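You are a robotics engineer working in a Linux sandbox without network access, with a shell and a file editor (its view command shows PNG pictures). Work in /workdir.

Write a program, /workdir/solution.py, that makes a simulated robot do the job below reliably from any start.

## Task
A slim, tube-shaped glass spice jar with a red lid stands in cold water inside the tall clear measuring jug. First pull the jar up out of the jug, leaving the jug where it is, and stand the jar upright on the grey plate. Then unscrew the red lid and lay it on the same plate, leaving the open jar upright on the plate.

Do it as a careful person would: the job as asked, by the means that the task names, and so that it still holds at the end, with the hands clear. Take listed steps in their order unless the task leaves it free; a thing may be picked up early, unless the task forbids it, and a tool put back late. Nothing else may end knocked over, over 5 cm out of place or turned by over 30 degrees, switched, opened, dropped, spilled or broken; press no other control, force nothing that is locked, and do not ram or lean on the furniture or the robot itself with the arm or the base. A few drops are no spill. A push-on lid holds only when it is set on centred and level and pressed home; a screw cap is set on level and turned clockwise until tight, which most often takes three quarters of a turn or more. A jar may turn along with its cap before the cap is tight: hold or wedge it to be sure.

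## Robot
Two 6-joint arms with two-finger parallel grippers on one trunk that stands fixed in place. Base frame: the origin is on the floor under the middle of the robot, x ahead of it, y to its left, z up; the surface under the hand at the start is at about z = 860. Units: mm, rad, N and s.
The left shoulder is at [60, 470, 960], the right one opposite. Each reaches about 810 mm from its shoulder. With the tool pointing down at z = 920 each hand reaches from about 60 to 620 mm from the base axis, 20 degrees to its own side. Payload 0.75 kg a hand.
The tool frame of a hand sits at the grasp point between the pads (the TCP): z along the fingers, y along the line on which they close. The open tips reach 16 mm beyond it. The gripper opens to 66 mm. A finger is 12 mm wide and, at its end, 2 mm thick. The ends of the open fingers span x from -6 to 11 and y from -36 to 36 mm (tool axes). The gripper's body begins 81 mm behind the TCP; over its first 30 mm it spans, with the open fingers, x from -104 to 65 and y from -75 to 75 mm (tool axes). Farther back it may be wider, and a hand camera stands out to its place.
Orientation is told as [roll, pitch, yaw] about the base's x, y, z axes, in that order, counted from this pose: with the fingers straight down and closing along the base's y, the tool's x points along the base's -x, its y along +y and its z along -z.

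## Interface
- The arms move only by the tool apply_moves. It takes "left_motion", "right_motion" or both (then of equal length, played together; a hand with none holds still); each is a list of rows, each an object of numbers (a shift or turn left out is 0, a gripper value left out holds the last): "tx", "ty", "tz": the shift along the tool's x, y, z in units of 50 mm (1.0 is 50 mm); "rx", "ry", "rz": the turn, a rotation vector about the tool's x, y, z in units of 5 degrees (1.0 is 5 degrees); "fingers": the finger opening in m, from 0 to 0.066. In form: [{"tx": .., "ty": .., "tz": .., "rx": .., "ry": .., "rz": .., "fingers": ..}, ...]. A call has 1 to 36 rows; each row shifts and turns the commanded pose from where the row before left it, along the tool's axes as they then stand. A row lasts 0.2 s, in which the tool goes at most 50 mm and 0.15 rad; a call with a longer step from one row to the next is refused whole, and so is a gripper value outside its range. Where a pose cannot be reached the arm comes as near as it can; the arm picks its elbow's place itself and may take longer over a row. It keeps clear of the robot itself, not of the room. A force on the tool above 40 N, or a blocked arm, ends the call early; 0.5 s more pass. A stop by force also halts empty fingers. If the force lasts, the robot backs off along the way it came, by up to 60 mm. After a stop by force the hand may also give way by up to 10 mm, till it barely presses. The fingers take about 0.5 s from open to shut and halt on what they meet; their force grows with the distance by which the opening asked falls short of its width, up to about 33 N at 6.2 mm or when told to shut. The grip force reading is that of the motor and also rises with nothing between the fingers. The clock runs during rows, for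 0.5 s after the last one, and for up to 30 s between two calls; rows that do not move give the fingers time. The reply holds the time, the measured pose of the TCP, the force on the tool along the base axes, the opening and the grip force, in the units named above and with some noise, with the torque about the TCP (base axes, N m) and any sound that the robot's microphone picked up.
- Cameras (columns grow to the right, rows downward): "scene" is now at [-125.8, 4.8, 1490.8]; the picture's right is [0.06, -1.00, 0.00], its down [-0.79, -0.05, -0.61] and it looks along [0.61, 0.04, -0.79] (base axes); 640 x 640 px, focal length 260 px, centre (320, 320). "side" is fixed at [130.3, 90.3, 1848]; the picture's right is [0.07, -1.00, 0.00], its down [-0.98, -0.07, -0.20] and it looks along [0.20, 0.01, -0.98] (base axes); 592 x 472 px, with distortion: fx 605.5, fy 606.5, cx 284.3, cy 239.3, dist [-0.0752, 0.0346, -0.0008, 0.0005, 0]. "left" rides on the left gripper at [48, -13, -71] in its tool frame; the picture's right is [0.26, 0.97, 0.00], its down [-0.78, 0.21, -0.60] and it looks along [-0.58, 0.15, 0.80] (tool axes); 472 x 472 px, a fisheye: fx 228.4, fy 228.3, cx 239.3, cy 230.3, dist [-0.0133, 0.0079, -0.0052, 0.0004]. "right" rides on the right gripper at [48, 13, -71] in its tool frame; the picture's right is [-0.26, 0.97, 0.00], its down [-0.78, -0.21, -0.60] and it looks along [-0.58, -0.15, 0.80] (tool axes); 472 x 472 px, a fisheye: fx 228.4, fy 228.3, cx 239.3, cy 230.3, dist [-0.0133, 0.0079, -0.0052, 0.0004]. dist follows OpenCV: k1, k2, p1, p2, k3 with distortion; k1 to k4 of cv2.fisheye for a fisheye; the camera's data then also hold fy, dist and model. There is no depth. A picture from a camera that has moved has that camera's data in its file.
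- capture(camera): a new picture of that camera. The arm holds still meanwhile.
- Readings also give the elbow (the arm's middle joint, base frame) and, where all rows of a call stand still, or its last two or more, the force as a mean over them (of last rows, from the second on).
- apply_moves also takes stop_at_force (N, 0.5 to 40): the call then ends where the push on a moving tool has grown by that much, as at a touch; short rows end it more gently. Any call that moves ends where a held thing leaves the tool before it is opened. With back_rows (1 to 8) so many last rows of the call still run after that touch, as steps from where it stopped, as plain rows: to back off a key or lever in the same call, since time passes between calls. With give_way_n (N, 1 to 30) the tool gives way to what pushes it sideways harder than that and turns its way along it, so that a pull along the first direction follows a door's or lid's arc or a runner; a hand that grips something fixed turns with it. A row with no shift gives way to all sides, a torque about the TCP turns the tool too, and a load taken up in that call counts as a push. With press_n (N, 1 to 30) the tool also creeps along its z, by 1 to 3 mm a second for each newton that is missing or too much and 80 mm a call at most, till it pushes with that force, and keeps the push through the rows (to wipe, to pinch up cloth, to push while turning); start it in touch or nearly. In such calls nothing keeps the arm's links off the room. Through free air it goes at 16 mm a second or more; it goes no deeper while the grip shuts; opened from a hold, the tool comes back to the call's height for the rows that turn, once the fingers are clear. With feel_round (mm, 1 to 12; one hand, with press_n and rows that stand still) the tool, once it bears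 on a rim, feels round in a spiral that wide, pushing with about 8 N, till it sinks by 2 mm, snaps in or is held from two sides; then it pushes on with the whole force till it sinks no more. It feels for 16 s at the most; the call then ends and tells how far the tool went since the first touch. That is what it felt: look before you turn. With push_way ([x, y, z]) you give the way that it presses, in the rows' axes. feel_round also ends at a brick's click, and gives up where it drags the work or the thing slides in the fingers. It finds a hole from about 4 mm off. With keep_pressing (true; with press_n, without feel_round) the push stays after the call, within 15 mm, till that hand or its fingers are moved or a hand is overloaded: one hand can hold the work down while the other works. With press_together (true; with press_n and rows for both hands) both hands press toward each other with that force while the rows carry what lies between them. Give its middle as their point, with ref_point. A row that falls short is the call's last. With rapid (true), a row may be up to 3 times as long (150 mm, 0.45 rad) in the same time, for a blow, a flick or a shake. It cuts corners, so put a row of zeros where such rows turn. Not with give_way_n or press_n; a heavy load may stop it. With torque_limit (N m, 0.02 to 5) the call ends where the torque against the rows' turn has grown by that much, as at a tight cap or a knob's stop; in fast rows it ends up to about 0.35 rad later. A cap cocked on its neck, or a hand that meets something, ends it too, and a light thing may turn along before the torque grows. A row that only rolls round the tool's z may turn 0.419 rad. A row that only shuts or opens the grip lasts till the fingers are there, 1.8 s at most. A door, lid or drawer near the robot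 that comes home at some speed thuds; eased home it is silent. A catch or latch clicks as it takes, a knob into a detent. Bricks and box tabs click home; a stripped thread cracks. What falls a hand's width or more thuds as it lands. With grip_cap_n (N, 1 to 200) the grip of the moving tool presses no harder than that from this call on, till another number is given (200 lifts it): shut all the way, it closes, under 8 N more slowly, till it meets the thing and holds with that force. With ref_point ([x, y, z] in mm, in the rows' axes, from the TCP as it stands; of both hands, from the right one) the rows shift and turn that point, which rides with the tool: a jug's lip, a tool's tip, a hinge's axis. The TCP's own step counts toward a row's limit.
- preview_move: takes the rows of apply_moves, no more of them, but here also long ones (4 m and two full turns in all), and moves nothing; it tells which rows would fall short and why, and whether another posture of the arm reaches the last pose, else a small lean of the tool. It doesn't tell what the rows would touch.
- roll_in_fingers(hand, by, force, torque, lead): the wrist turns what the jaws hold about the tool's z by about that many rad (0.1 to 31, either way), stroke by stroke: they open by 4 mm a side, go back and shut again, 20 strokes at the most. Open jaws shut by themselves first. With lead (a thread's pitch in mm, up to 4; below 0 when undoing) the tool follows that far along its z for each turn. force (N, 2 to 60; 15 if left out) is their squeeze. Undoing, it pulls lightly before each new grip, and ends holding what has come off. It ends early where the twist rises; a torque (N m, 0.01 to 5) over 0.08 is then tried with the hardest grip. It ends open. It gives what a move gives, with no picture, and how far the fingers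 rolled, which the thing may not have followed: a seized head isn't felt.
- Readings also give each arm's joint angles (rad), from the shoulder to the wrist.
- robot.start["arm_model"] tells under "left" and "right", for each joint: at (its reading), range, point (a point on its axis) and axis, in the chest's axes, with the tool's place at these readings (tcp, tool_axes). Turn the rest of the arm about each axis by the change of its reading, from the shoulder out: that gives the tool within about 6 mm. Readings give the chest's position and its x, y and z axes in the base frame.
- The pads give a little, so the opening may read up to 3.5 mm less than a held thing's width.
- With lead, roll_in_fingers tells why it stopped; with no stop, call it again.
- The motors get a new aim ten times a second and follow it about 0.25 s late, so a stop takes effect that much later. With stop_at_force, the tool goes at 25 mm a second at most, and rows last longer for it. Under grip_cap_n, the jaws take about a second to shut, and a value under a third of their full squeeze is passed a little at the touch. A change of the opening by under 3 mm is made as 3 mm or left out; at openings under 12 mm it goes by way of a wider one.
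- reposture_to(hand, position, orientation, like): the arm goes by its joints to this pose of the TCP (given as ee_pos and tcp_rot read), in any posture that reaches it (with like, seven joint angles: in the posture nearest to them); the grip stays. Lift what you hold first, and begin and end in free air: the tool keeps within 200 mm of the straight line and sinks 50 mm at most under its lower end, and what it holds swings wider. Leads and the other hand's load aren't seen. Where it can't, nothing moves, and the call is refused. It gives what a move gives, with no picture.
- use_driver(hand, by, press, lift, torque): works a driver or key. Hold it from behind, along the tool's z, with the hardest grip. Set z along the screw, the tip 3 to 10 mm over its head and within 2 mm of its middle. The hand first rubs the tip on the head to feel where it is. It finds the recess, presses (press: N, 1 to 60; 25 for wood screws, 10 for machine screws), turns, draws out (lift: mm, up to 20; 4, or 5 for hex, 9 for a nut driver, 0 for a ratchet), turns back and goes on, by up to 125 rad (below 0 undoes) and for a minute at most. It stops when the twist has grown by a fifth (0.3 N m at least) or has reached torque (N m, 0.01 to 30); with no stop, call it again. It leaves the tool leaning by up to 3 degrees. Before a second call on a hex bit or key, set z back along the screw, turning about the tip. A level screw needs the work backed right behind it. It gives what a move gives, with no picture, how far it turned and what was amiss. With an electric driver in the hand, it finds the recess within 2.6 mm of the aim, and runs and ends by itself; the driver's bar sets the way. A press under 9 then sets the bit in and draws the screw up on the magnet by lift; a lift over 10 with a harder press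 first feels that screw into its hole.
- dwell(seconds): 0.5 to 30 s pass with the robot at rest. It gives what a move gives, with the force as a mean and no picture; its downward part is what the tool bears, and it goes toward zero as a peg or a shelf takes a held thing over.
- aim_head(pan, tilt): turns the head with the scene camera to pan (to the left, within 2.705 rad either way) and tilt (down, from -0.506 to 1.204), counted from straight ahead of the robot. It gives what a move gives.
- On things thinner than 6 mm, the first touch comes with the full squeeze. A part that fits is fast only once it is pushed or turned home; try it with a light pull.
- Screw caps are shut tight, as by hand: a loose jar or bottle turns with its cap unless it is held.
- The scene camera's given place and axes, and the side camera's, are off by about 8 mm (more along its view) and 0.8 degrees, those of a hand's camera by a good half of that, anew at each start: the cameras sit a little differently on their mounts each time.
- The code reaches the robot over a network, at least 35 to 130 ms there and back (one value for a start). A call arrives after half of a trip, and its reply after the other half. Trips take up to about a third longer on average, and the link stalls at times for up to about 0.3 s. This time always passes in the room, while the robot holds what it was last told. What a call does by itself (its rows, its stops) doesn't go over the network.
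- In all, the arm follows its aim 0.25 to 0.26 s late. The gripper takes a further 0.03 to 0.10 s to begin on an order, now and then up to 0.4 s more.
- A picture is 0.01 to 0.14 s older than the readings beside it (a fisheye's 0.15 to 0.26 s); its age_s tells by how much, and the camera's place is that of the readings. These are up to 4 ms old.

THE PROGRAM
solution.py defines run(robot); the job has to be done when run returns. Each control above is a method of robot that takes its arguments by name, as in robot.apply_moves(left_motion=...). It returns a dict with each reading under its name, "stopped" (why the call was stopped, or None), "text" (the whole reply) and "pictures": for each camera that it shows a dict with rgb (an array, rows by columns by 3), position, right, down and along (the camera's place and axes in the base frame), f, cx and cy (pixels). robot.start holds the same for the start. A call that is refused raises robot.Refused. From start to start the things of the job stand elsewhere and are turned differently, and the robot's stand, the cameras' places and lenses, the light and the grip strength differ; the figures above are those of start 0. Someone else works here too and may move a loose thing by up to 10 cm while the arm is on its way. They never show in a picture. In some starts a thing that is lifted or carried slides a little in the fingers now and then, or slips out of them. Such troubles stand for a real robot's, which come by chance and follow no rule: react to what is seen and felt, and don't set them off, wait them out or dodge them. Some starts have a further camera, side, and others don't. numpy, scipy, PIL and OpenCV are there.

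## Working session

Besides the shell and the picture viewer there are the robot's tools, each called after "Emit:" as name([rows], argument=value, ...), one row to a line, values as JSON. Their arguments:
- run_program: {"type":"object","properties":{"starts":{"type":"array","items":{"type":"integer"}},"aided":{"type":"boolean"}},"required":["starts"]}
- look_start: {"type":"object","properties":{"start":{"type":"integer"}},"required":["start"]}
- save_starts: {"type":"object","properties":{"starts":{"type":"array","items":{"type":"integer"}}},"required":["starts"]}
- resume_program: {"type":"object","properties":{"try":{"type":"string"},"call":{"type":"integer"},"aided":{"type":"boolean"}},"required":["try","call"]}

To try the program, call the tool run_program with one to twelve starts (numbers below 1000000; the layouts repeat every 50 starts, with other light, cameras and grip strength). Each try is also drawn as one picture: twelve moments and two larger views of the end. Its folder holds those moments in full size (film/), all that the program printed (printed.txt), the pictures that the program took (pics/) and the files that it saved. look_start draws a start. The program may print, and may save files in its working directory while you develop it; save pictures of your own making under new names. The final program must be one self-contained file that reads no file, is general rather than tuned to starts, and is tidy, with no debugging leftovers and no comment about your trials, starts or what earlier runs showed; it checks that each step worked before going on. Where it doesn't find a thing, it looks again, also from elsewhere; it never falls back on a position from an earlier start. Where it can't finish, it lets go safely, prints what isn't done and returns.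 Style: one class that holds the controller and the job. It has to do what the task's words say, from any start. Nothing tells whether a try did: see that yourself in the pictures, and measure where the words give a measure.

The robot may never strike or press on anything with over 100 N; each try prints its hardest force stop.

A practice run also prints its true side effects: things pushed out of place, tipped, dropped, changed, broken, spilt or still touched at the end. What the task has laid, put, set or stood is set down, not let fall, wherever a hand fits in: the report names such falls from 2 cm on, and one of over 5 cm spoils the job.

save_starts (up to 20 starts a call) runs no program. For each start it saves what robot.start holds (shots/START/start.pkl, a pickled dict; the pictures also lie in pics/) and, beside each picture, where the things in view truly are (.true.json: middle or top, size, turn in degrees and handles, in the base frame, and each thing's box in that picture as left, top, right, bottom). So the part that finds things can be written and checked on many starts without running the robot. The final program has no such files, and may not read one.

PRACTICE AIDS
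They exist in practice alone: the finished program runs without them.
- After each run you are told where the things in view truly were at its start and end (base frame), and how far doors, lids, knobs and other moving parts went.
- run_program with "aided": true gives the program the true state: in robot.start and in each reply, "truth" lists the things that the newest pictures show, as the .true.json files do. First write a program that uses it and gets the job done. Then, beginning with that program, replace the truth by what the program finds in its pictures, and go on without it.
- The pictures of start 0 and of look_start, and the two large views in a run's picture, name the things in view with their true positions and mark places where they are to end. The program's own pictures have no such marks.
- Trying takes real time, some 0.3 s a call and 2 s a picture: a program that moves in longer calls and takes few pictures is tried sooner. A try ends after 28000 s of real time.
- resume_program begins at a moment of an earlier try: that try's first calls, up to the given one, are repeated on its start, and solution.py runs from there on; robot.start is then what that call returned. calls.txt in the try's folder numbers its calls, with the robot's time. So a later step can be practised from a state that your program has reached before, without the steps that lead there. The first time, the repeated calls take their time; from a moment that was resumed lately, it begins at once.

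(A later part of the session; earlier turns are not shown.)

Emit:
run_program(starts=[2008,2059,2110,2161,2212,2263,2314,2365,2416,2468,2519,2570])

```text
start 2008: the program ran to its end; ended at 371 s after 240 calls; force stops 0; side effects: none; picture: runs/074_start2008/film.png
truly, at the start (base frame, mm): saffron jar middle [440.0, 59.0, 914.0], turned -90.0 degrees; side plate middle [387.0, -175.0, 870.0], turned -114.0 degrees; lid middle [440.0, 59.0, 958.0], turned -90.0 degrees; measuring jug middle [455.0, 59.0, 932.0], turned 0.0 degrees; dish of chopped pistachios middle [650.0, 200.0, 875.0], turned -90.0 degrees; utensil drawer middle [513.0, 60.0, 742.0], slid to 0.0 (shut 0.0, open 340.0); pestle middle [630.0, 359.0, 879.0], turned -82.0 degrees
truly, at the end (base frame, mm): saffron jar middle [411.0, -163.0, 916.0], turned -132.0 degrees; side plate middle [385.0, -174.0, 870.0], turned -115.0 degrees; lid middle [366.0, -203.0, 875.0], turned -144.0 degrees; measuring jug middle [455.0, 59.0, 932.0], turned 0.0 degrees; pestle middle [630.0, 359.0, 879.0], turned -82.0 degrees
truly, parts that move: utensil drawer slides from 0 (shut) to 340 (open) mm: 0 at the start, 0 to 0 on the way, 0 at the end
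Trouble in loosen_lid: stopped in row 10 (right hand): the held thing left the tool; the commanded pose is now the measured one
Done: the open jar and its lid are on the plate.

start 2059: the program ran to its end; ended at 360 s after 224 calls; force stops 0; side effects: none; picture: runs/074_start2059/film.png
truly, at the start (base frame, mm): saffron jar middle [396.0, 150.0, 914.0], turned -90.0 degrees; side plate middle [456.0, -32.0, 870.0], turned 178.0 degrees; lid middle [396.0, 150.0, 958.0], turned -90.0 degrees; measuring jug middle [411.0, 150.0, 932.0], turned 0.0 degrees; dish of chopped pistachios middle [650.0, 250.0, 875.0], turned -90.0 degrees; utensil drawer middle [513.0, 110.0, 742.0], slid to 0.0 (shut 0.0, open 340.0); pestle middle [586.0, 450.0, 879.0], turned -82.0 degrees
truly, at the end (base frame, mm): saffron jar middle [462.0, -15.0, 916.0], turned -153.0 degrees; side plate middle [455.0, -31.0, 870.0], turned 177.0 degrees; measuring jug middle [411.0, 150.0, 932.0], turned 0.0 degrees; lid middle [433.0, -69.0, 875.0], turned -143.0 degrees; pestle middle [586.0, 450.0, 879.0], turned -82.0 degrees
truly, parts that move: utensil drawer slides from 0 (shut) to 340 (open) mm: 0 at the start, 0 to 0 on the way, 0 at the end
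Done: the open jar and its lid are on the plate.

start 2110: the program ran to its end; ended at 322 s after 206 calls; force stops 0; side effects: none; picture: runs/074_start2110/film.png
truly, at the start (base frame, mm): saffron jar middle [440.0, 191.0, 914.0], turned -90.0 degrees; side plate middle [407.0, -157.0, 870.0], turned 47.0 degrees; lid middle [440.0, 191.0, 958.0], turned -90.0 degrees; measuring jug middle [455.0, 191.0, 932.0], turned 0.0 degrees; dish of chopped pistachios middle [650.0, 250.0, 875.0], turned -90.0 degrees; utensil drawer middle [513.0, 110.0, 742.0], slid to 0.0 (shut 0.0, open 340.0); pestle middle [630.0, 491.0, 879.0], turned -82.0 degrees
truly, at the end (base frame, mm): saffron jar middle [425.0, -147.0, 916.0], turned -154.0 degrees; side plate middle [407.0, -157.0, 870.0], turned 47.0 degrees; measuring jug middle [455.0, 191.0, 932.0], turned 0.0 degrees; lid middle [380.0, -191.0, 875.0], turned -147.0 degrees
truly, parts that move: utensil drawer slides from 0 (shut) to 340 (open) mm: 0 at the start, 0 to 0 on the way, 0 at the end; linen drawer slides from 0 (shut) to 340 (open) mm: 0 at the start, 0 to 0 on the way, 0 at the end
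Done: the open jar and its lid are on the plate.

start 2161: the program ran to its end; ended at 305 s after 206 calls; force stops 0; side effects: none; picture: runs/074_start2161/film.png
truly, at the start (base frame, mm): saffron jar middle [440.0, 62.0, 914.0], turned -90.0 degrees; side plate middle [398.0, -212.0, 870.0], turned 110.0 degrees; lid middle [440.0, 62.0, 958.0], turned -90.0 degrees; measuring jug middle [455.0, 62.0, 932.0], turned 0.0 degrees
truly, at the end (base frame, mm): saffron jar middle [410.0, -205.0, 916.0], turned -172.0 degrees; side plate middle [398.0, -213.0, 870.0], turned 112.0 degrees; lid middle [354.0, -241.0, 875.0], turned -144.0 degrees; measuring jug middle [455.0, 62.0, 932.0], turned 0.0 degrees; pestle middle [630.0, 362.0, 879.0], turned -82.0 degrees
truly, parts that move: utensil drawer slides from 0 (shut) to 340 (open) mm: 0 at the start, 0 to 0 on the way, 0 at the end; linen drawer slides from 0 (shut) to 340 (open) mm: 0 at the start, 0 to 0 on the way, 0 at the end
Done: the open jar and its lid are on the plate.

start 2212: the program ran to its end; ended at 383 s after 242 calls; force stops 0; side effects: none; picture: runs/074_start2212/film.png
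truly, at the start (base frame, mm): saffron jar middle [432.0, 100.0, 914.0], turned -90.0 degrees; side plate middle [476.0, -135.0, 870.0], turned 145.0 degrees; lid middle [432.0, 100.0, 958.0], turned -90.0 degrees; measuring jug middle [447.0, 100.0, 932.0], turned 0.0 degrees; pestle middle [622.0, 400.0, 879.0], turned -82.0 degrees
truly, at the end (base frame, mm): saffron jar middle [499.0, -125.0, 916.0], turned -139.0 degrees; side plate middle [475.0, -138.0, 870.0], turned 147.0 degrees; lid middle [448.0, -158.0, 875.0], turned -146.0 degrees; measuring jug middle [447.0, 100.0, 932.0], turned 0.0 degrees; pestle middle [622.0, 400.0, 879.0], turned -82.0 degrees
truly, parts that move: utensil drawer slides from 0 (shut) to 340 (open) mm: 0 at the start, 0 to 0 on the way, 0 at the end
Done: the open jar and its lid are on the plate.

start 2263: the program ran to its end; ended at 332 s after 217 calls; force stops 0; side effects: none; picture: runs/074_start2263/film.png
truly, at the start (base frame, mm): saffron jar middle [461.0, 150.0, 914.0], turned -90.0 degrees; side plate middle [457.0, -247.0, 870.0], turned 143.0 degrees; lid middle [461.0, 150.0, 958.0], turned -90.0 degrees; measuring jug middle [476.0, 150.0, 932.0], turned 0.0 degrees; dish of chopped pistachios middle [700.0, 250.0, 875.0], turned -90.0 degrees; utensil drawer middle [563.0, 110.0, 742.0], slid to 0.0 (shut 0.0, open 340.0); pestle middle [651.0, 450.0, 879.0], turned -82.0 degrees
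truly, at the end (base frame, mm): saffron jar middle [468.0, -241.0, 916.0], turned -179.0 degrees; side plate middle [458.0, -249.0, 870.0], turned 146.0 degrees; lid middle [409.0, -268.0, 875.0], turned -159.0 degrees; measuring jug middle [476.0, 150.0, 932.0], turned 0.0 degrees
truly, parts that move: utensil drawer slides from 0 (shut) to 340 (open) mm: 0 at the start, 0 to 0 on the way, 0 at the end; linen drawer slides from 0 (shut) to 340 (open) mm: 0 at the start, 0 to 0 on the way, 0 at the end
Done: the open jar and its lid are on the plate.

start 2314: the program ran to its end; ended at 336 s after 210 calls; force stops 0; side effects: none; picture: runs/074_start2314/film.png
truly, at the start (base frame, mm): saffron jar middle [490.0, 260.0, 914.0], turned -90.0 degrees; side plate middle [460.0, -139.0, 870.0], turned 96.0 degrees; lid middle [490.0, 260.0, 958.0], turned -90.0 degrees; measuring jug middle [505.0, 260.0, 932.0], turned 0.0 degrees; dish of chopped pistachios middle [700.0, 300.0, 875.0], turned -90.0 degrees; utensil drawer middle [563.0, 160.0, 742.0], slid to 0.0 (shut 0.0, open 340.0); pestle middle [680.0, 560.0, 879.0], turned -82.0 degrees
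truly, at the end (base frame, mm): saffron jar middle [472.0, -124.0, 916.0], turned -167.0 degrees; side plate middle [459.0, -137.0, 870.0], turned 94.0 degrees; measuring jug middle [505.0, 260.0, 932.0], turned 0.0 degrees; lid middle [430.0, -171.0, 875.0], turned -166.0 degrees
truly, parts that move: utensil drawer slides from 0 (shut) to 340 (open) mm: 0 at the start, 0 to 0 on the way, 0 at the end; linen drawer slides from 0 (shut) to 340 (open) mm: 0 at the start, 0 to 0 on the way, 0 at the end
Done: the open jar and its lid are on the plate.

start 2365: the program ran to its end; ended at 337 s after 211 calls; force stops 0; side effects: none; picture: runs/074_start2365/film.png
truly, at the start (base frame, mm): saffron jar middle [438.0, 100.0, 914.0], turned -90.0 degrees; side plate middle [461.0, -244.0, 870.0], turned -3.0 degrees; lid middle [438.0, 100.0, 958.0], turned -90.0 degrees; measuring jug middle [453.0, 100.0, 932.0], turned 0.0 degrees
truly, at the end (base frame, mm): saffron jar middle [470.0, -236.0, 916.0], turned -177.0 degrees; side plate middle [460.0, -243.0, 870.0], turned -5.0 degrees; lid middle [425.0, -279.0, 875.0], turned -163.0 degrees; measuring jug middle [453.0, 100.0, 932.0], turned 0.0 degrees; pestle middle [628.0, 400.0, 879.0], turned -82.0 degrees
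truly, parts that move: utensil drawer slides from 0 (shut) to 340 (open) mm: 0 at the start, 0 to 0 on the way, 0 at the end; linen drawer slides from 0 (shut) to 340 (open) mm: 0 at the start, 0 to 0 on the way, 0 at the end
Done: the open jar and its lid are on the plate.

start 2416: the program ran to its end; ended at 351 s after 236 calls; force stops 0; side effects: none; picture: runs/074_start2416/film.png
truly, at the start (base frame, mm): saffron jar middle [390.0, 134.0, 914.0], turned -90.0 degrees; side plate middle [373.0, -119.0, 870.0], turned 8.0 degrees; lid middle [390.0, 134.0, 958.0], turned -90.0 degrees; measuring jug middle [405.0, 134.0, 932.0], turned 0.0 degrees; dish of chopped pistachios middle [600.0, 300.0, 875.0], turned -90.0 degrees; utensil drawer middle [463.0, 160.0, 742.0], slid to 0.0 (shut 0.0, open 340.0); pinch bowl middle [663.0, 89.0, 881.0], turned -90.0 degrees; pestle middle [580.0, 434.0, 879.0], turned -82.0 degrees
truly, at the end (base frame, mm): saffron jar middle [389.0, -111.0, 916.0], turned -146.0 degrees; side plate middle [375.0, -121.0, 870.0], turned 11.0 degrees; measuring jug middle [405.0, 134.0, 932.0], turned 0.0 degrees; lid middle [346.0, -149.0, 875.0], turned -138.0 degrees; pestle middle [580.0, 434.0, 879.0], turned -82.0 degrees; dish of chopped pistachios middle [600.0, 300.0, 875.0], turned -90.0 degrees
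truly, parts that move: utensil drawer slides from 0 (shut) to 340 (open) mm: 0 at the start, 0 to 0 on the way, 0 at the end; linen drawer slides from 0 (shut) to 340 (open) mm: 0 at the start, 0 to 0 on the way, 0 at the end
Trouble in stand_jar: stopped in row 5 (left hand): the held thing left the tool; the commanded pose is now the measured one
Done: the open jar and its lid are on the plate.

start 2468: the program ran to its end; ended at 439 s after 293 calls; force stops 0; side effects: none; picture: runs/074_start2468/film.png
truly, at the start (base frame, mm): saffron jar middle [390.0, 142.0, 914.0], turned -90.0 degrees; side plate middle [384.0, -233.0, 870.0], turned -167.0 degrees; lid middle [390.0, 142.0, 958.0], turned -90.0 degrees; measuring jug middle [405.0, 142.0, 932.0], turned 0.0 degrees; utensil drawer middle [463.0, 60.0, 742.0], slid to 0.0 (shut 0.0, open 340.0); pinch bowl middle [663.0, -11.0, 881.0], turned -90.0 degrees; dish of chopped pistachios middle [600.0, 200.0, 875.0], turned -90.0 degrees
truly, at the end (base frame, mm): saffron jar middle [398.0, -223.0, 916.0], turned -128.0 degrees; side plate middle [384.0, -232.0, 870.0], turned -169.0 degrees; lid middle [343.0, -264.0, 875.0], turned -15.0 degrees; measuring jug middle [405.0, 142.0, 932.0], turned 0.0 degrees; pestle middle [580.0, 442.0, 879.0], turned -82.0 degrees; dish of chopped pistachios middle [600.0, 200.0, 875.0], turned -90.0 degrees
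truly, parts that move: utensil drawer slides from 0 (shut) to 340 (open) mm: 0 at the start, 0 to 0 on the way, 0 at the end; linen drawer slides from 0 (shut) to 340 (open) mm: 0 at the start, 0 to 0 on the way, 0 at the end
Trouble in unscrew: the jar comes along with its lid
Done: the open jar and its lid are on the plate.

start 2519: the program ran to its end; ended at 307 s after 206 calls; force stops 0; side effects: none; picture: runs/074_start2519/film.png
truly, at the start (base frame, mm): saffron jar middle [408.0, 150.0, 914.0], turned -90.0 degrees; side plate middle [380.0, -232.0, 870.0], turned -89.0 degrees; lid middle [408.0, 150.0, 958.0], turned -90.0 degrees; measuring jug middle [423.0, 150.0, 932.0], turned 0.0 degrees; dish of chopped pistachios middle [650.0, 250.0, 875.0], turned -90.0 degrees; pestle middle [598.0, 450.0, 879.0], turned -82.0 degrees; utensil drawer middle [513.0, 110.0, 742.0], slid to 0.0 (shut 0.0, open 340.0)
truly, at the end (base frame, mm): saffron jar middle [388.0, -219.0, 916.0], turned -154.0 degrees; side plate middle [377.0, -231.0, 870.0], turned -91.0 degrees; lid middle [345.0, -268.0, 875.0], turned -147.0 degrees; measuring jug middle [423.0, 150.0, 932.0], turned 0.0 degrees; pestle middle [598.0, 450.0, 879.0], turned -82.0 degrees
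truly, parts that move: utensil drawer slides from 0 (shut) to 340 (open) mm: 0 at the start, 0 to 0 on the way, 0 at the end; linen drawer slides from 0 (shut) to 340 (open) mm: 0 at the start, 0 to 0 on the way, 0 at the end
Done: the open jar and its lid are on the plate.

start 2570: the program ran to its end; ended at 348 s after 230 calls; force stops 0; side effects: none; picture: runs/074_start2570/film.png
truly, at the start (base frame, mm): saffron jar middle [395.0, 200.0, 914.0], turned -90.0 degrees; side plate middle [405.0, -124.0, 870.0], turned 56.0 degrees; lid middle [395.0, 200.0, 958.0], turned -90.0 degrees; measuring jug middle [410.0, 200.0, 932.0], turned 0.0 degrees; pestle middle [585.0, 500.0, 879.0], turned -82.0 degrees; dish of chopped pistachios middle [650.0, 300.0, 875.0], turned -90.0 degrees; utensil drawer middle [513.0, 160.0, 742.0], slid to 0.0 (shut 0.0, open 340.0); ramekin of semolina middle [770.0, 310.0, 883.0], turned -90.0 degrees; mortar middle [790.0, 500.0, 905.0], turned -90.0 degrees
truly, at the end (base frame, mm): saffron jar middle [426.0, -113.0, 916.0], turned -131.0 degrees; side plate middle [405.0, -124.0, 870.0], turned 56.0 degrees; measuring jug middle [410.0, 200.0, 932.0], turned 0.0 degrees; lid middle [383.0, -157.0, 875.0], turned -133.0 degrees; pestle middle [585.0, 500.0, 879.0], turned -82.0 degrees
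truly, parts that move: utensil drawer slides from 0 (shut) to 340 (open) mm: 0 at the start, 0 to 0 on the way, 0 at the end; linen drawer slides from 0 (shut) to 340 (open) mm: 0 at the start, 0 to 0 on the way, 0 at the end
Trouble in loosen_lid: stopped in row 10 (right hand): the held thing left the tool; the commanded pose is now the measured one
Done: the open jar and its lid are on the plate.
```

```bash
cd /workdir && for d in runs/074_*; do echo "$d: $(cat $d/printed.txt | tr '\n' '|')"; done; ls runs/074_start2008
```

```text
runs/074_start2008: Trouble in loosen_lid: stopped in row 10 (right hand): the held thing left the tool; the commanded pose is now the measured one|Done: the open jar and its lid are on the plate.|
runs/074_start2059: Done: the open jar and its lid are on the plate.|
runs/074_start2110: Done: the open jar and its lid are on the plate.|
runs/074_start2161: Done: the open jar and its lid are on the plate.|
runs/074_start2212: Done: the open jar and its lid are on the plate.|
runs/074_start2263: Done: the open jar and its lid are on the plate.|
runs/074_start2314: Done: the open jar and its lid are on the plate.|
runs/074_start2365: Done: the open jar and its lid are on the plate.|
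runs/074_start2416: Trouble in stand_jar: stopped in row 5 (left hand): the held thing left the tool; the commanded pose is now the measured one|Done: the open jar and its lid are on the plate.|
runs/074_start2468: Trouble in unscrew: the jar comes along with its lid|Done: the open jar and its lid are on the plate.|
runs/074_start2519: Done: the open jar and its lid are on the plate.|
runs/074_start2570: Trouble in loosen_lid: stopped in row 10 (right hand): the held thing left the tool; the commanded pose is now the measured one|Done: the open jar and its lid are on the plate.|
calls.txt
film
film.png
pics
printed.txt
solution.py
```

View /workdir/runs/074_start2008/film.png

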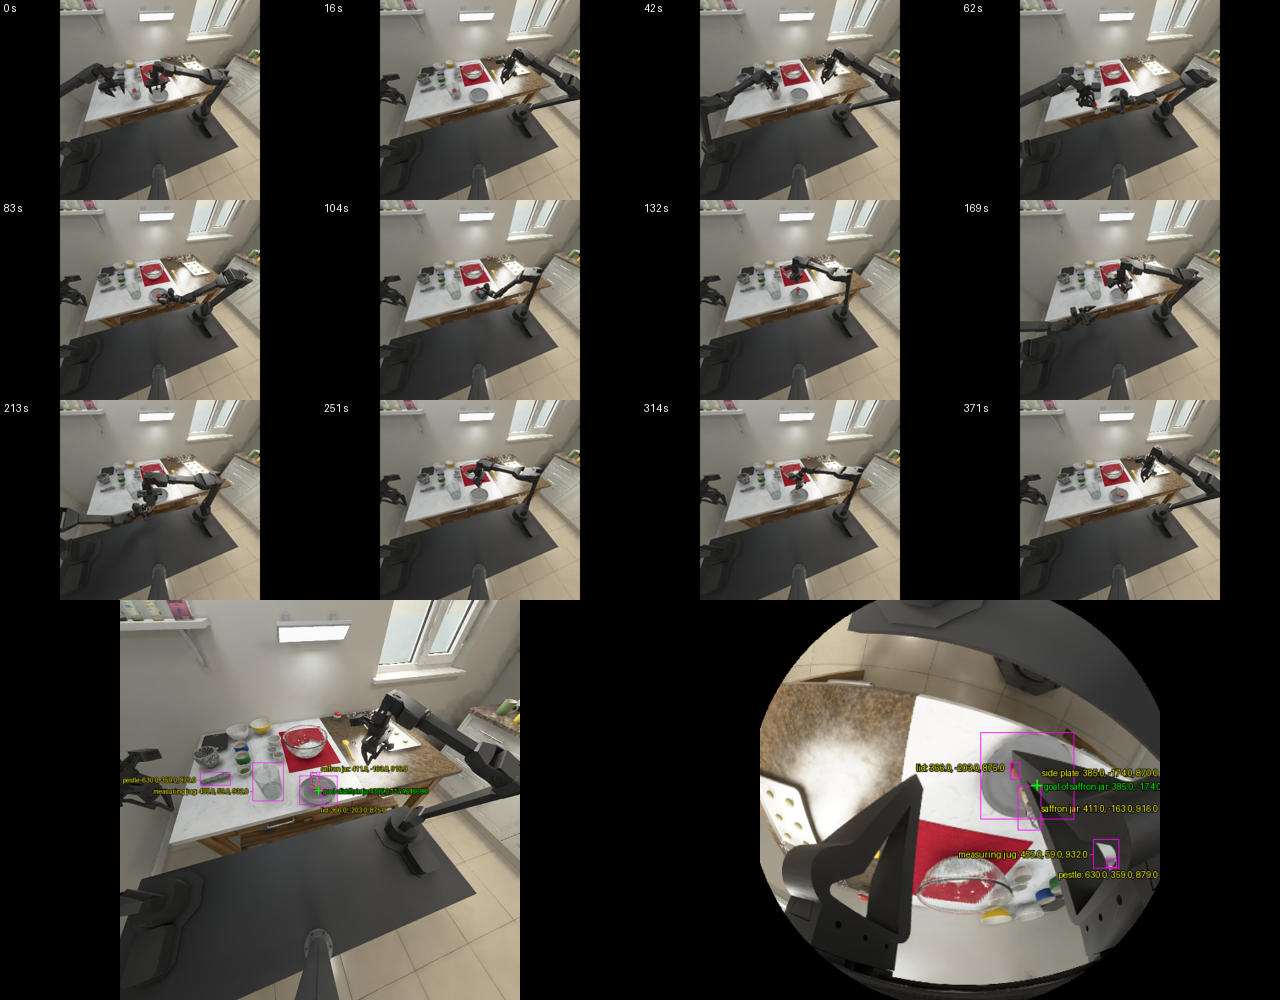

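View /workdir/runs/074_start2468/film.png

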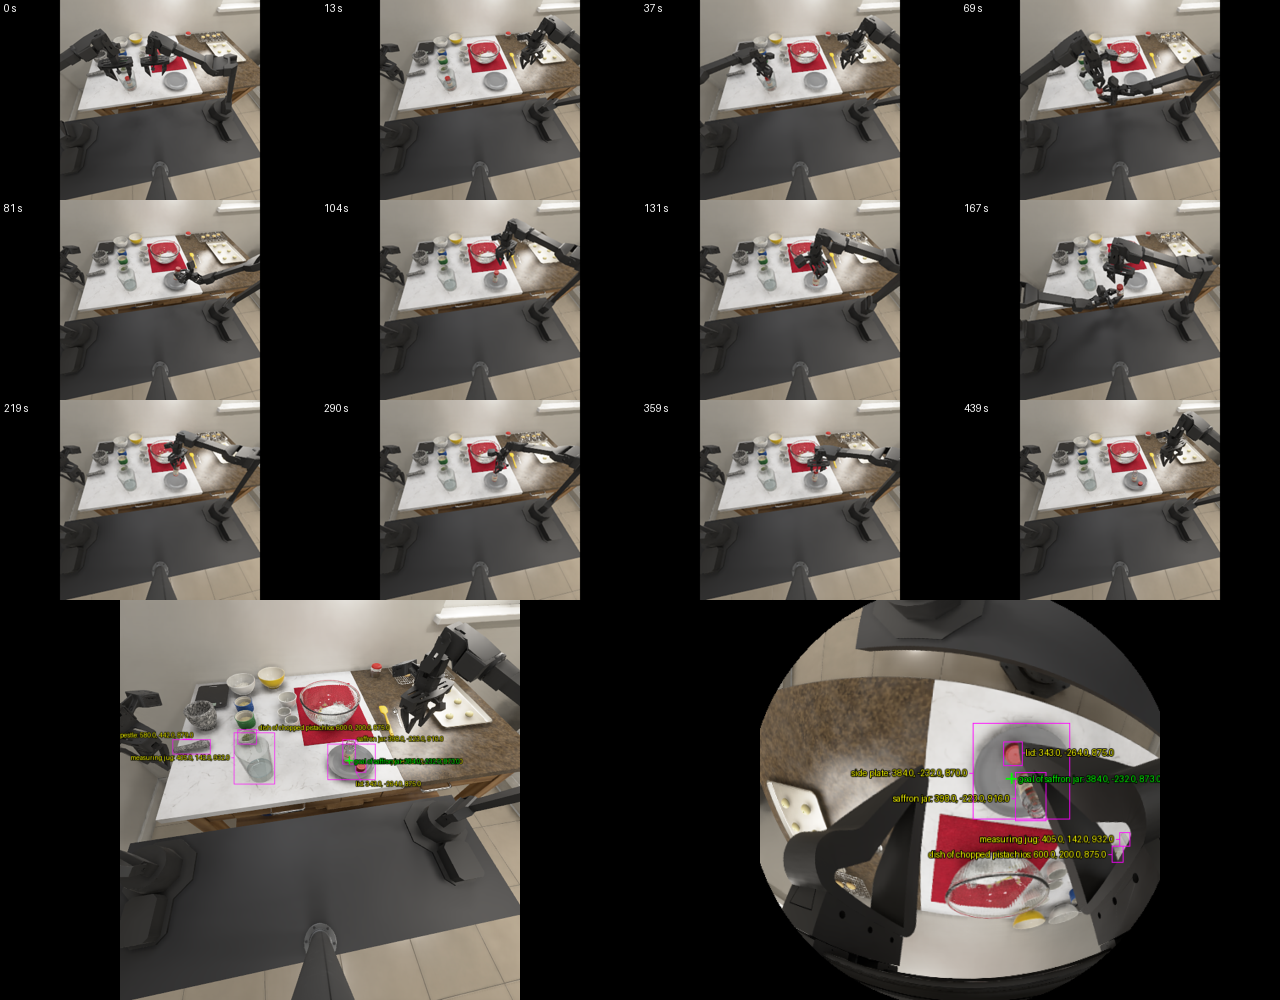

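Emit:
run_program(starts=[3022,3073,3125,3177,3228,3279,3330,3381,3432,3483,3534,3585])

```text
start 3022: the program ran to its end; ended at 325 s after 217 calls; force stops 0; side effects: none; picture: runs/075_start3022/film.png
truly, at the start (base frame, mm): saffron jar middle [410.0, 150.0, 914.0], turned -90.0 degrees; side plate middle [401.0, -50.0, 870.0], turned -74.0 degrees; lid middle [410.0, 150.0, 958.0], turned -90.0 degrees; measuring jug middle [425.0, 150.0, 932.0], turned 0.0 degrees; pestle middle [600.0, 450.0, 879.0], turned -82.0 degrees; dish of chopped pistachios middle [650.0, 250.0, 875.0], turned -90.0 degrees; utensil drawer middle [513.0, 110.0, 742.0], slid to 0.0 (shut 0.0, open 340.0)
truly, at the end (base frame, mm): saffron jar middle [414.0, -39.0, 916.0], turned -148.0 degrees; side plate middle [401.0, -50.0, 870.0], turned -74.0 degrees; measuring jug middle [425.0, 150.0, 932.0], turned 0.0 degrees; lid middle [366.0, -78.0, 875.0], turned -121.0 degrees; pestle middle [600.0, 450.0, 879.0], turned -82.0 degrees
truly, parts that move: utensil drawer slides from 0 (shut) to 340 (open) mm: 0 at the start, 0 to 0 on the way, 0 at the end
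Done: the open jar and its lid are on the plate.

start 3073: the program ran to its end; ended at 311 s after 211 calls; force stops 0; side effects: none; picture: runs/075_start3073/film.png
truly, at the start (base frame, mm): saffron jar middle [440.0, 65.0, 914.0], turned -90.0 degrees; side plate middle [387.0, -154.0, 870.0], turned -170.0 degrees; lid middle [440.0, 65.0, 958.0], turned -90.0 degrees; measuring jug middle [455.0, 65.0, 932.0], turned 0.0 degrees; utensil drawer middle [513.0, 60.0, 742.0], slid to 0.0 (shut 0.0, open 340.0)
truly, at the end (base frame, mm): saffron jar middle [414.0, -142.0, 916.0], turned -106.0 degrees; side plate middle [389.0, -155.0, 870.0], turned -168.0 degrees; lid middle [360.0, -175.0, 875.0], turned -142.0 degrees; measuring jug middle [455.0, 65.0, 932.0], turned 0.0 degrees; pestle middle [630.0, 365.0, 879.0], turned -82.0 degrees
truly, parts that move: utensil drawer slides from 0 (shut) to 340 (open) mm: 0 at the start, 0 to 0 on the way, 0 at the end
Done: the open jar and its lid are on the plate.

start 3125: the program ran to its end; ended at 349 s after 223 calls; force stops 0; side effects: none; picture: runs/075_start3125/film.png
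truly, at the start (base frame, mm): saffron jar middle [431.0, 150.0, 914.0], turned -90.0 degrees; side plate middle [463.0, -55.0, 870.0], turned -5.0 degrees; lid middle [431.0, 150.0, 958.0], turned -90.0 degrees; measuring jug middle [446.0, 150.0, 932.0], turned 0.0 degrees; pestle middle [621.0, 450.0, 879.0], turned -82.0 degrees; dish of chopped pistachios middle [700.0, 250.0, 875.0], turned -90.0 degrees; utensil drawer middle [563.0, 110.0, 742.0], slid to 0.0 (shut 0.0, open 340.0)
truly, at the end (base frame, mm): saffron jar middle [477.0, -41.0, 916.0], turned -145.0 degrees; side plate middle [462.0, -56.0, 870.0], turned -5.0 degrees; measuring jug middle [446.0, 150.0, 932.0], turned 0.0 degrees; lid middle [435.0, -88.0, 875.0], turned -148.0 degrees; pestle middle [621.0, 450.0, 879.0], turned -82.0 degrees
truly, parts that move: utensil drawer slides from 0 (shut) to 340 (open) mm: 0 at the start, 0 to 0 on the way, 0 at the end
Done: the open jar and its lid are on the plate.

start 3177: the program ran to its end; ended at 302 s after 203 calls; force stops 0; side effects: none; picture: runs/075_start3177/film.png
truly, at the start (base frame, mm): saffron jar middle [440.0, 84.0, 914.0], turned -90.0 degrees; side plate middle [421.0, -270.0, 870.0], turned 74.0 degrees; lid middle [440.0, 84.0, 958.0], turned -90.0 degrees; measuring jug middle [455.0, 84.0, 932.0], turned 0.0 degrees; utensil drawer middle [513.0, 110.0, 742.0], slid to 0.0 (shut 0.0, open 340.0)
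truly, at the end (base frame, mm): saffron jar middle [437.0, -269.0, 916.0], turned -173.0 degrees; side plate middle [421.0, -270.0, 870.0], turned 75.0 degrees; lid middle [379.0, -299.0, 875.0], turned -156.0 degrees; measuring jug middle [455.0, 84.0, 932.0], turned 0.0 degrees; pestle middle [630.0, 384.0, 879.0], turned -82.0 degrees
truly, parts that move: utensil drawer slides from 0 (shut) to 340 (open) mm: 0 at the start, 0 to 0 on the way, 0 at the end; linen drawer slides from 0 (shut) to 340 (open) mm: 0 at the start, 0 to 0 on the way, 0 at the end
Done: the open jar and its lid are on the plate.

start 3228: the program ran to its end; ended at 316 s after 202 calls; force stops 0; side effects: none; picture: runs/075_start3228/film.png
truly, at the start (base frame, mm): saffron jar middle [440.0, 255.0, 914.0], turned -90.0 degrees; side plate middle [404.0, 40.0, 870.0], turned -11.0 degrees; lid middle [440.0, 255.0, 958.0], turned -90.0 degrees; measuring jug middle [455.0, 255.0, 932.0], turned 0.0 degrees; linen drawer middle [513.0, -520.0, 742.0], slid to 0.0 (shut 0.0, open 340.0); spatula middle [680.0, -385.0, 864.0], turned -8.0 degrees; teaspoon middle [690.0, -445.0, 867.0], turned -5.0 degrees; pestle middle [630.0, 555.0, 879.0], turned -82.0 degrees; nankhatai round middle [650.0, -705.0, 873.0], turned 10.0 degrees; dish of chopped pistachios middle [650.0, 300.0, 875.0], turned -90.0 degrees
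truly, at the end (base frame, mm): saffron jar middle [407.0, 25.0, 916.0], turned -70.0 degrees; side plate middle [403.0, 40.0, 870.0], turned -10.0 degrees; measuring jug middle [455.0, 255.0, 932.0], turned 0.0 degrees; lid middle [370.0, 65.0, 875.0], turned -74.0 degrees
truly, parts that move: linen drawer slides from 0 (shut) to 340 (open) mm: 0 at the start, 0 to 0 on the way, 0 at the end; utensil drawer slides from 0 (shut) to 340 (open) mm: 0 at the start, 0 to 0 on the way, 0 at the end
Done: the open jar and its lid are on the plate.

start 3279: the program ran to its end; ended at 352 s after 214 calls; force stops 0; side effects: none; picture: runs/075_start3279/film.png
truly, at the start (base frame, mm): saffron jar middle [440.0, 148.0, 914.0], turned -90.0 degrees; side plate middle [456.0, -95.0, 870.0], turned -91.0 degrees; lid middle [440.0, 148.0, 958.0], turned -90.0 degrees; measuring jug middle [455.0, 148.0, 932.0], turned 0.0 degrees; dish of chopped pistachios middle [650.0, 200.0, 875.0], turned -90.0 degrees; utensil drawer middle [513.0, 60.0, 742.0], slid to 0.0 (shut 0.0, open 340.0)
truly, at the end (base frame, mm): saffron jar middle [479.0, -77.0, 916.0], turned -145.0 degrees; side plate middle [454.0, -94.0, 870.0], turned -93.0 degrees; measuring jug middle [455.0, 148.0, 932.0], turned 0.0 degrees; lid middle [429.0, -123.0, 875.0], turned -129.0 degrees; pestle middle [630.0, 448.0, 879.0], turned -82.0 degrees
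truly, parts that move: utensil drawer slides from 0 (shut) to 340 (open) mm: 0 at the start, 0 to 0 on the way, 0 at the end
Done: the open jar and its lid are on the plate.

start 3330: the program ran to its end; ended at 321 s after 213 calls; force stops 0; side effects: none; picture: runs/075_start3330/film.png
truly, at the start (base frame, mm): saffron jar middle [440.0, 261.0, 914.0], turned -90.0 degrees; side plate middle [387.0, -113.0, 870.0], turned -112.0 degrees; lid middle [440.0, 261.0, 958.0], turned -90.0 degrees; measuring jug middle [455.0, 261.0, 932.0], turned 0.0 degrees; dish of chopped pistachios middle [650.0, 300.0, 875.0], turned -90.0 degrees; linen drawer middle [513.0, -520.0, 742.0], slid to 0.0 (shut 0.0, open 340.0); pestle middle [630.0, 561.0, 879.0], turned -82.0 degrees; spatula middle [680.0, -385.0, 864.0], turned -8.0 degrees; teaspoon middle [690.0, -445.0, 867.0], turned -5.0 degrees; nankhatai round middle [650.0, -705.0, 873.0], turned 10.0 degrees; utensil drawer middle [513.0, 160.0, 742.0], slid to 0.0 (shut 0.0, open 340.0); ramekin of semolina middle [770.0, 310.0, 883.0], turned -90.0 degrees; mortar middle [790.0, 500.0, 905.0], turned -90.0 degrees; pinch bowl middle [713.0, 89.0, 881.0], turned -90.0 degrees
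truly, at the end (base frame, mm): saffron jar middle [390.0, -102.0, 916.0], turned -168.0 degrees; side plate middle [386.0, -113.0, 870.0], turned -112.0 degrees; measuring jug middle [455.0, 261.0, 932.0], turned 0.0 degrees; lid middle [358.0, -155.0, 875.0], turned -155.0 degrees
truly, parts that move: linen drawer slides from 0 (shut) to 340 (open) mm: 0 at the start, 0 to 0 on the way, 0 at the end; utensil drawer slides from 0 (shut) to 340 (open) mm: 0 at the start, 0 to 0 on the way, 0 at the end
Done: the open jar and its lid are on the plate.

start 3381: the program ran to its end; ended at 345 s after 214 calls; force stops 0; side effects: none; picture: runs/075_start3381/film.png
truly, at the start (base frame, mm): saffron jar middle [490.0, 166.0, 914.0], turned -90.0 degrees; side plate middle [455.0, -47.0, 870.0], turned 123.0 degrees; lid middle [490.0, 166.0, 958.0], turned -90.0 degrees; measuring jug middle [505.0, 166.0, 932.0], turned 0.0 degrees; utensil drawer middle [563.0, 160.0, 742.0], slid to 0.0 (shut 0.0, open 340.0); dish of chopped pistachios middle [700.0, 300.0, 875.0], turned -90.0 degrees; pestle middle [680.0, 466.0, 879.0], turned -82.0 degrees
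truly, at the end (base frame, mm): saffron jar middle [472.0, -38.0, 916.0], turned -163.0 degrees; side plate middle [456.0, -49.0, 870.0], turned 125.0 degrees; measuring jug middle [505.0, 166.0, 932.0], turned 0.0 degrees; lid middle [421.0, -75.0, 875.0], turned -142.0 degrees
truly, parts that move: utensil drawer slides from 0 (shut) to 340 (open) mm: 0 at the start, 0 to 0 on the way, 0 at the end
Done: the open jar and its lid are on the plate.

start 3432: the program ran to its end; ended at 342 s after 213 calls; force stops 0; side effects: none; picture: runs/075_start3432/film.png
truly, at the start (base frame, mm): saffron jar middle [440.0, 118.0, 914.0], turned -90.0 degrees; side plate middle [416.0, -208.0, 870.0], turned 124.0 degrees; lid middle [440.0, 118.0, 958.0], turned -90.0 degrees; measuring jug middle [455.0, 118.0, 932.0], turned 0.0 degrees
truly, at the end (base frame, mm): saffron jar middle [437.0, -200.0, 916.0], turned -167.0 degrees; side plate middle [416.0, -207.0, 870.0], turned 123.0 degrees; lid middle [382.0, -238.0, 875.0], turned -161.0 degrees; measuring jug middle [455.0, 118.0, 932.0], turned 0.0 degrees; pestle middle [630.0, 418.0, 879.0], turned -82.0 degrees
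truly, parts that move: utensil drawer slides from 0 (shut) to 340 (open) mm: 0 at the start, 0 to 0 on the way, 0 at the end; linen drawer slides from 0 (shut) to 340 (open) mm: 0 at the start, 0 to 0 on the way, 0 at the end
Done: the open jar and its lid are on the plate.

start 3483: the program ran to its end; ended at 342 s after 215 calls; force stops 0; side effects: none; picture: runs/075_start3483/film.png
truly, at the start (base frame, mm): saffron jar middle [440.0, 153.0, 914.0], turned -90.0 degrees; side plate middle [399.0, -61.0, 870.0], turned 133.0 degrees; lid middle [440.0, 153.0, 958.0], turned -90.0 degrees; measuring jug middle [455.0, 153.0, 932.0], turned 0.0 degrees
truly, at the end (base frame, mm): saffron jar middle [412.0, -45.0, 916.0], turned -135.0 degrees; side plate middle [398.0, -60.0, 870.0], turned 131.0 degrees; measuring jug middle [455.0, 153.0, 932.0], turned 0.0 degrees; lid middle [376.0, -95.0, 875.0], turned -137.0 degrees; pestle middle [630.0, 453.0, 879.0], turned -82.0 degrees
truly, parts that move: utensil drawer slides from 0 (shut) to 340 (open) mm: 0 at the start, 0 to 0 on the way, 0 at the end
Done: the open jar and its lid are on the plate.

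start 3534: the program ran to its end; ended at 343 s after 210 calls; force stops 0; side effects: none; picture: runs/075_start3534/film.png
truly, at the start (base frame, mm): saffron jar middle [490.0, 136.0, 914.0], turned -90.0 degrees; side plate middle [424.0, -144.0, 870.0], turned -99.0 degrees; lid middle [490.0, 136.0, 958.0], turned -90.0 degrees; measuring jug middle [505.0, 136.0, 932.0], turned 0.0 degrees; dish of chopped pistachios middle [700.0, 300.0, 875.0], turned -90.0 degrees; utensil drawer middle [563.0, 160.0, 742.0], slid to 0.0 (shut 0.0, open 340.0); pestle middle [680.0, 436.0, 879.0], turned -82.0 degrees
truly, at the end (base frame, mm): saffron jar middle [438.0, -132.0, 916.0], turned -135.0 degrees; side plate middle [423.0, -143.0, 870.0], turned -101.0 degrees; lid middle [387.0, -179.0, 875.0], turned -141.0 degrees; measuring jug middle [505.0, 136.0, 932.0], turned 0.0 degrees
truly, parts that move: utensil drawer slides from 0 (shut) to 340 (open) mm: 0 at the start, 0 to 0 on the way, 0 at the end; linen drawer slides from 0 (shut) to 340 (open) mm: 0 at the start, 0 to 0 on the way, 0 at the end
Done: the open jar and its lid are on the plate.

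start 3585: the program ran to its end; ended at 319 s after 207 calls; force stops 0; side effects: none; picture: runs/075_start3585/film.png
truly, at the start (base frame, mm): saffron jar middle [390.0, 101.0, 914.0], turned -90.0 degrees; side plate middle [365.0, -250.0, 870.0], turned 98.0 degrees; lid middle [390.0, 101.0, 958.0], turned -90.0 degrees; measuring jug middle [405.0, 101.0, 932.0], turned 0.0 degrees; utensil drawer middle [463.0, 110.0, 742.0], slid to 0.0 (shut 0.0, open 340.0); dish of chopped pistachios middle [600.0, 250.0, 875.0], turned -90.0 degrees; pinch bowl middle [663.0, 39.0, 881.0], turned -90.0 degrees
truly, at the end (base frame, mm): saffron jar middle [391.0, -237.0, 916.0], turned -164.0 degrees; side plate middle [367.0, -253.0, 870.0], turned 100.0 degrees; lid middle [330.0, -263.0, 875.0], turned -143.0 degrees; measuring jug middle [405.0, 101.0, 932.0], turned 0.0 degrees; pestle middle [580.0, 401.0, 879.0], turned -82.0 degrees; dish of chopped pistachios middle [600.0, 250.0, 875.0], turned -90.0 degrees
truly, parts that move: utensil drawer slides from 0 (shut) to 340 (open) mm: 0 at the start, 0 to 0 on the way, 0 at the end; linen drawer slides from 0 (shut) to 340 (open) mm: 0 at the start, 0 to 0 on the way, 0 at the end
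Done: the open jar and its lid are on the plate.
```

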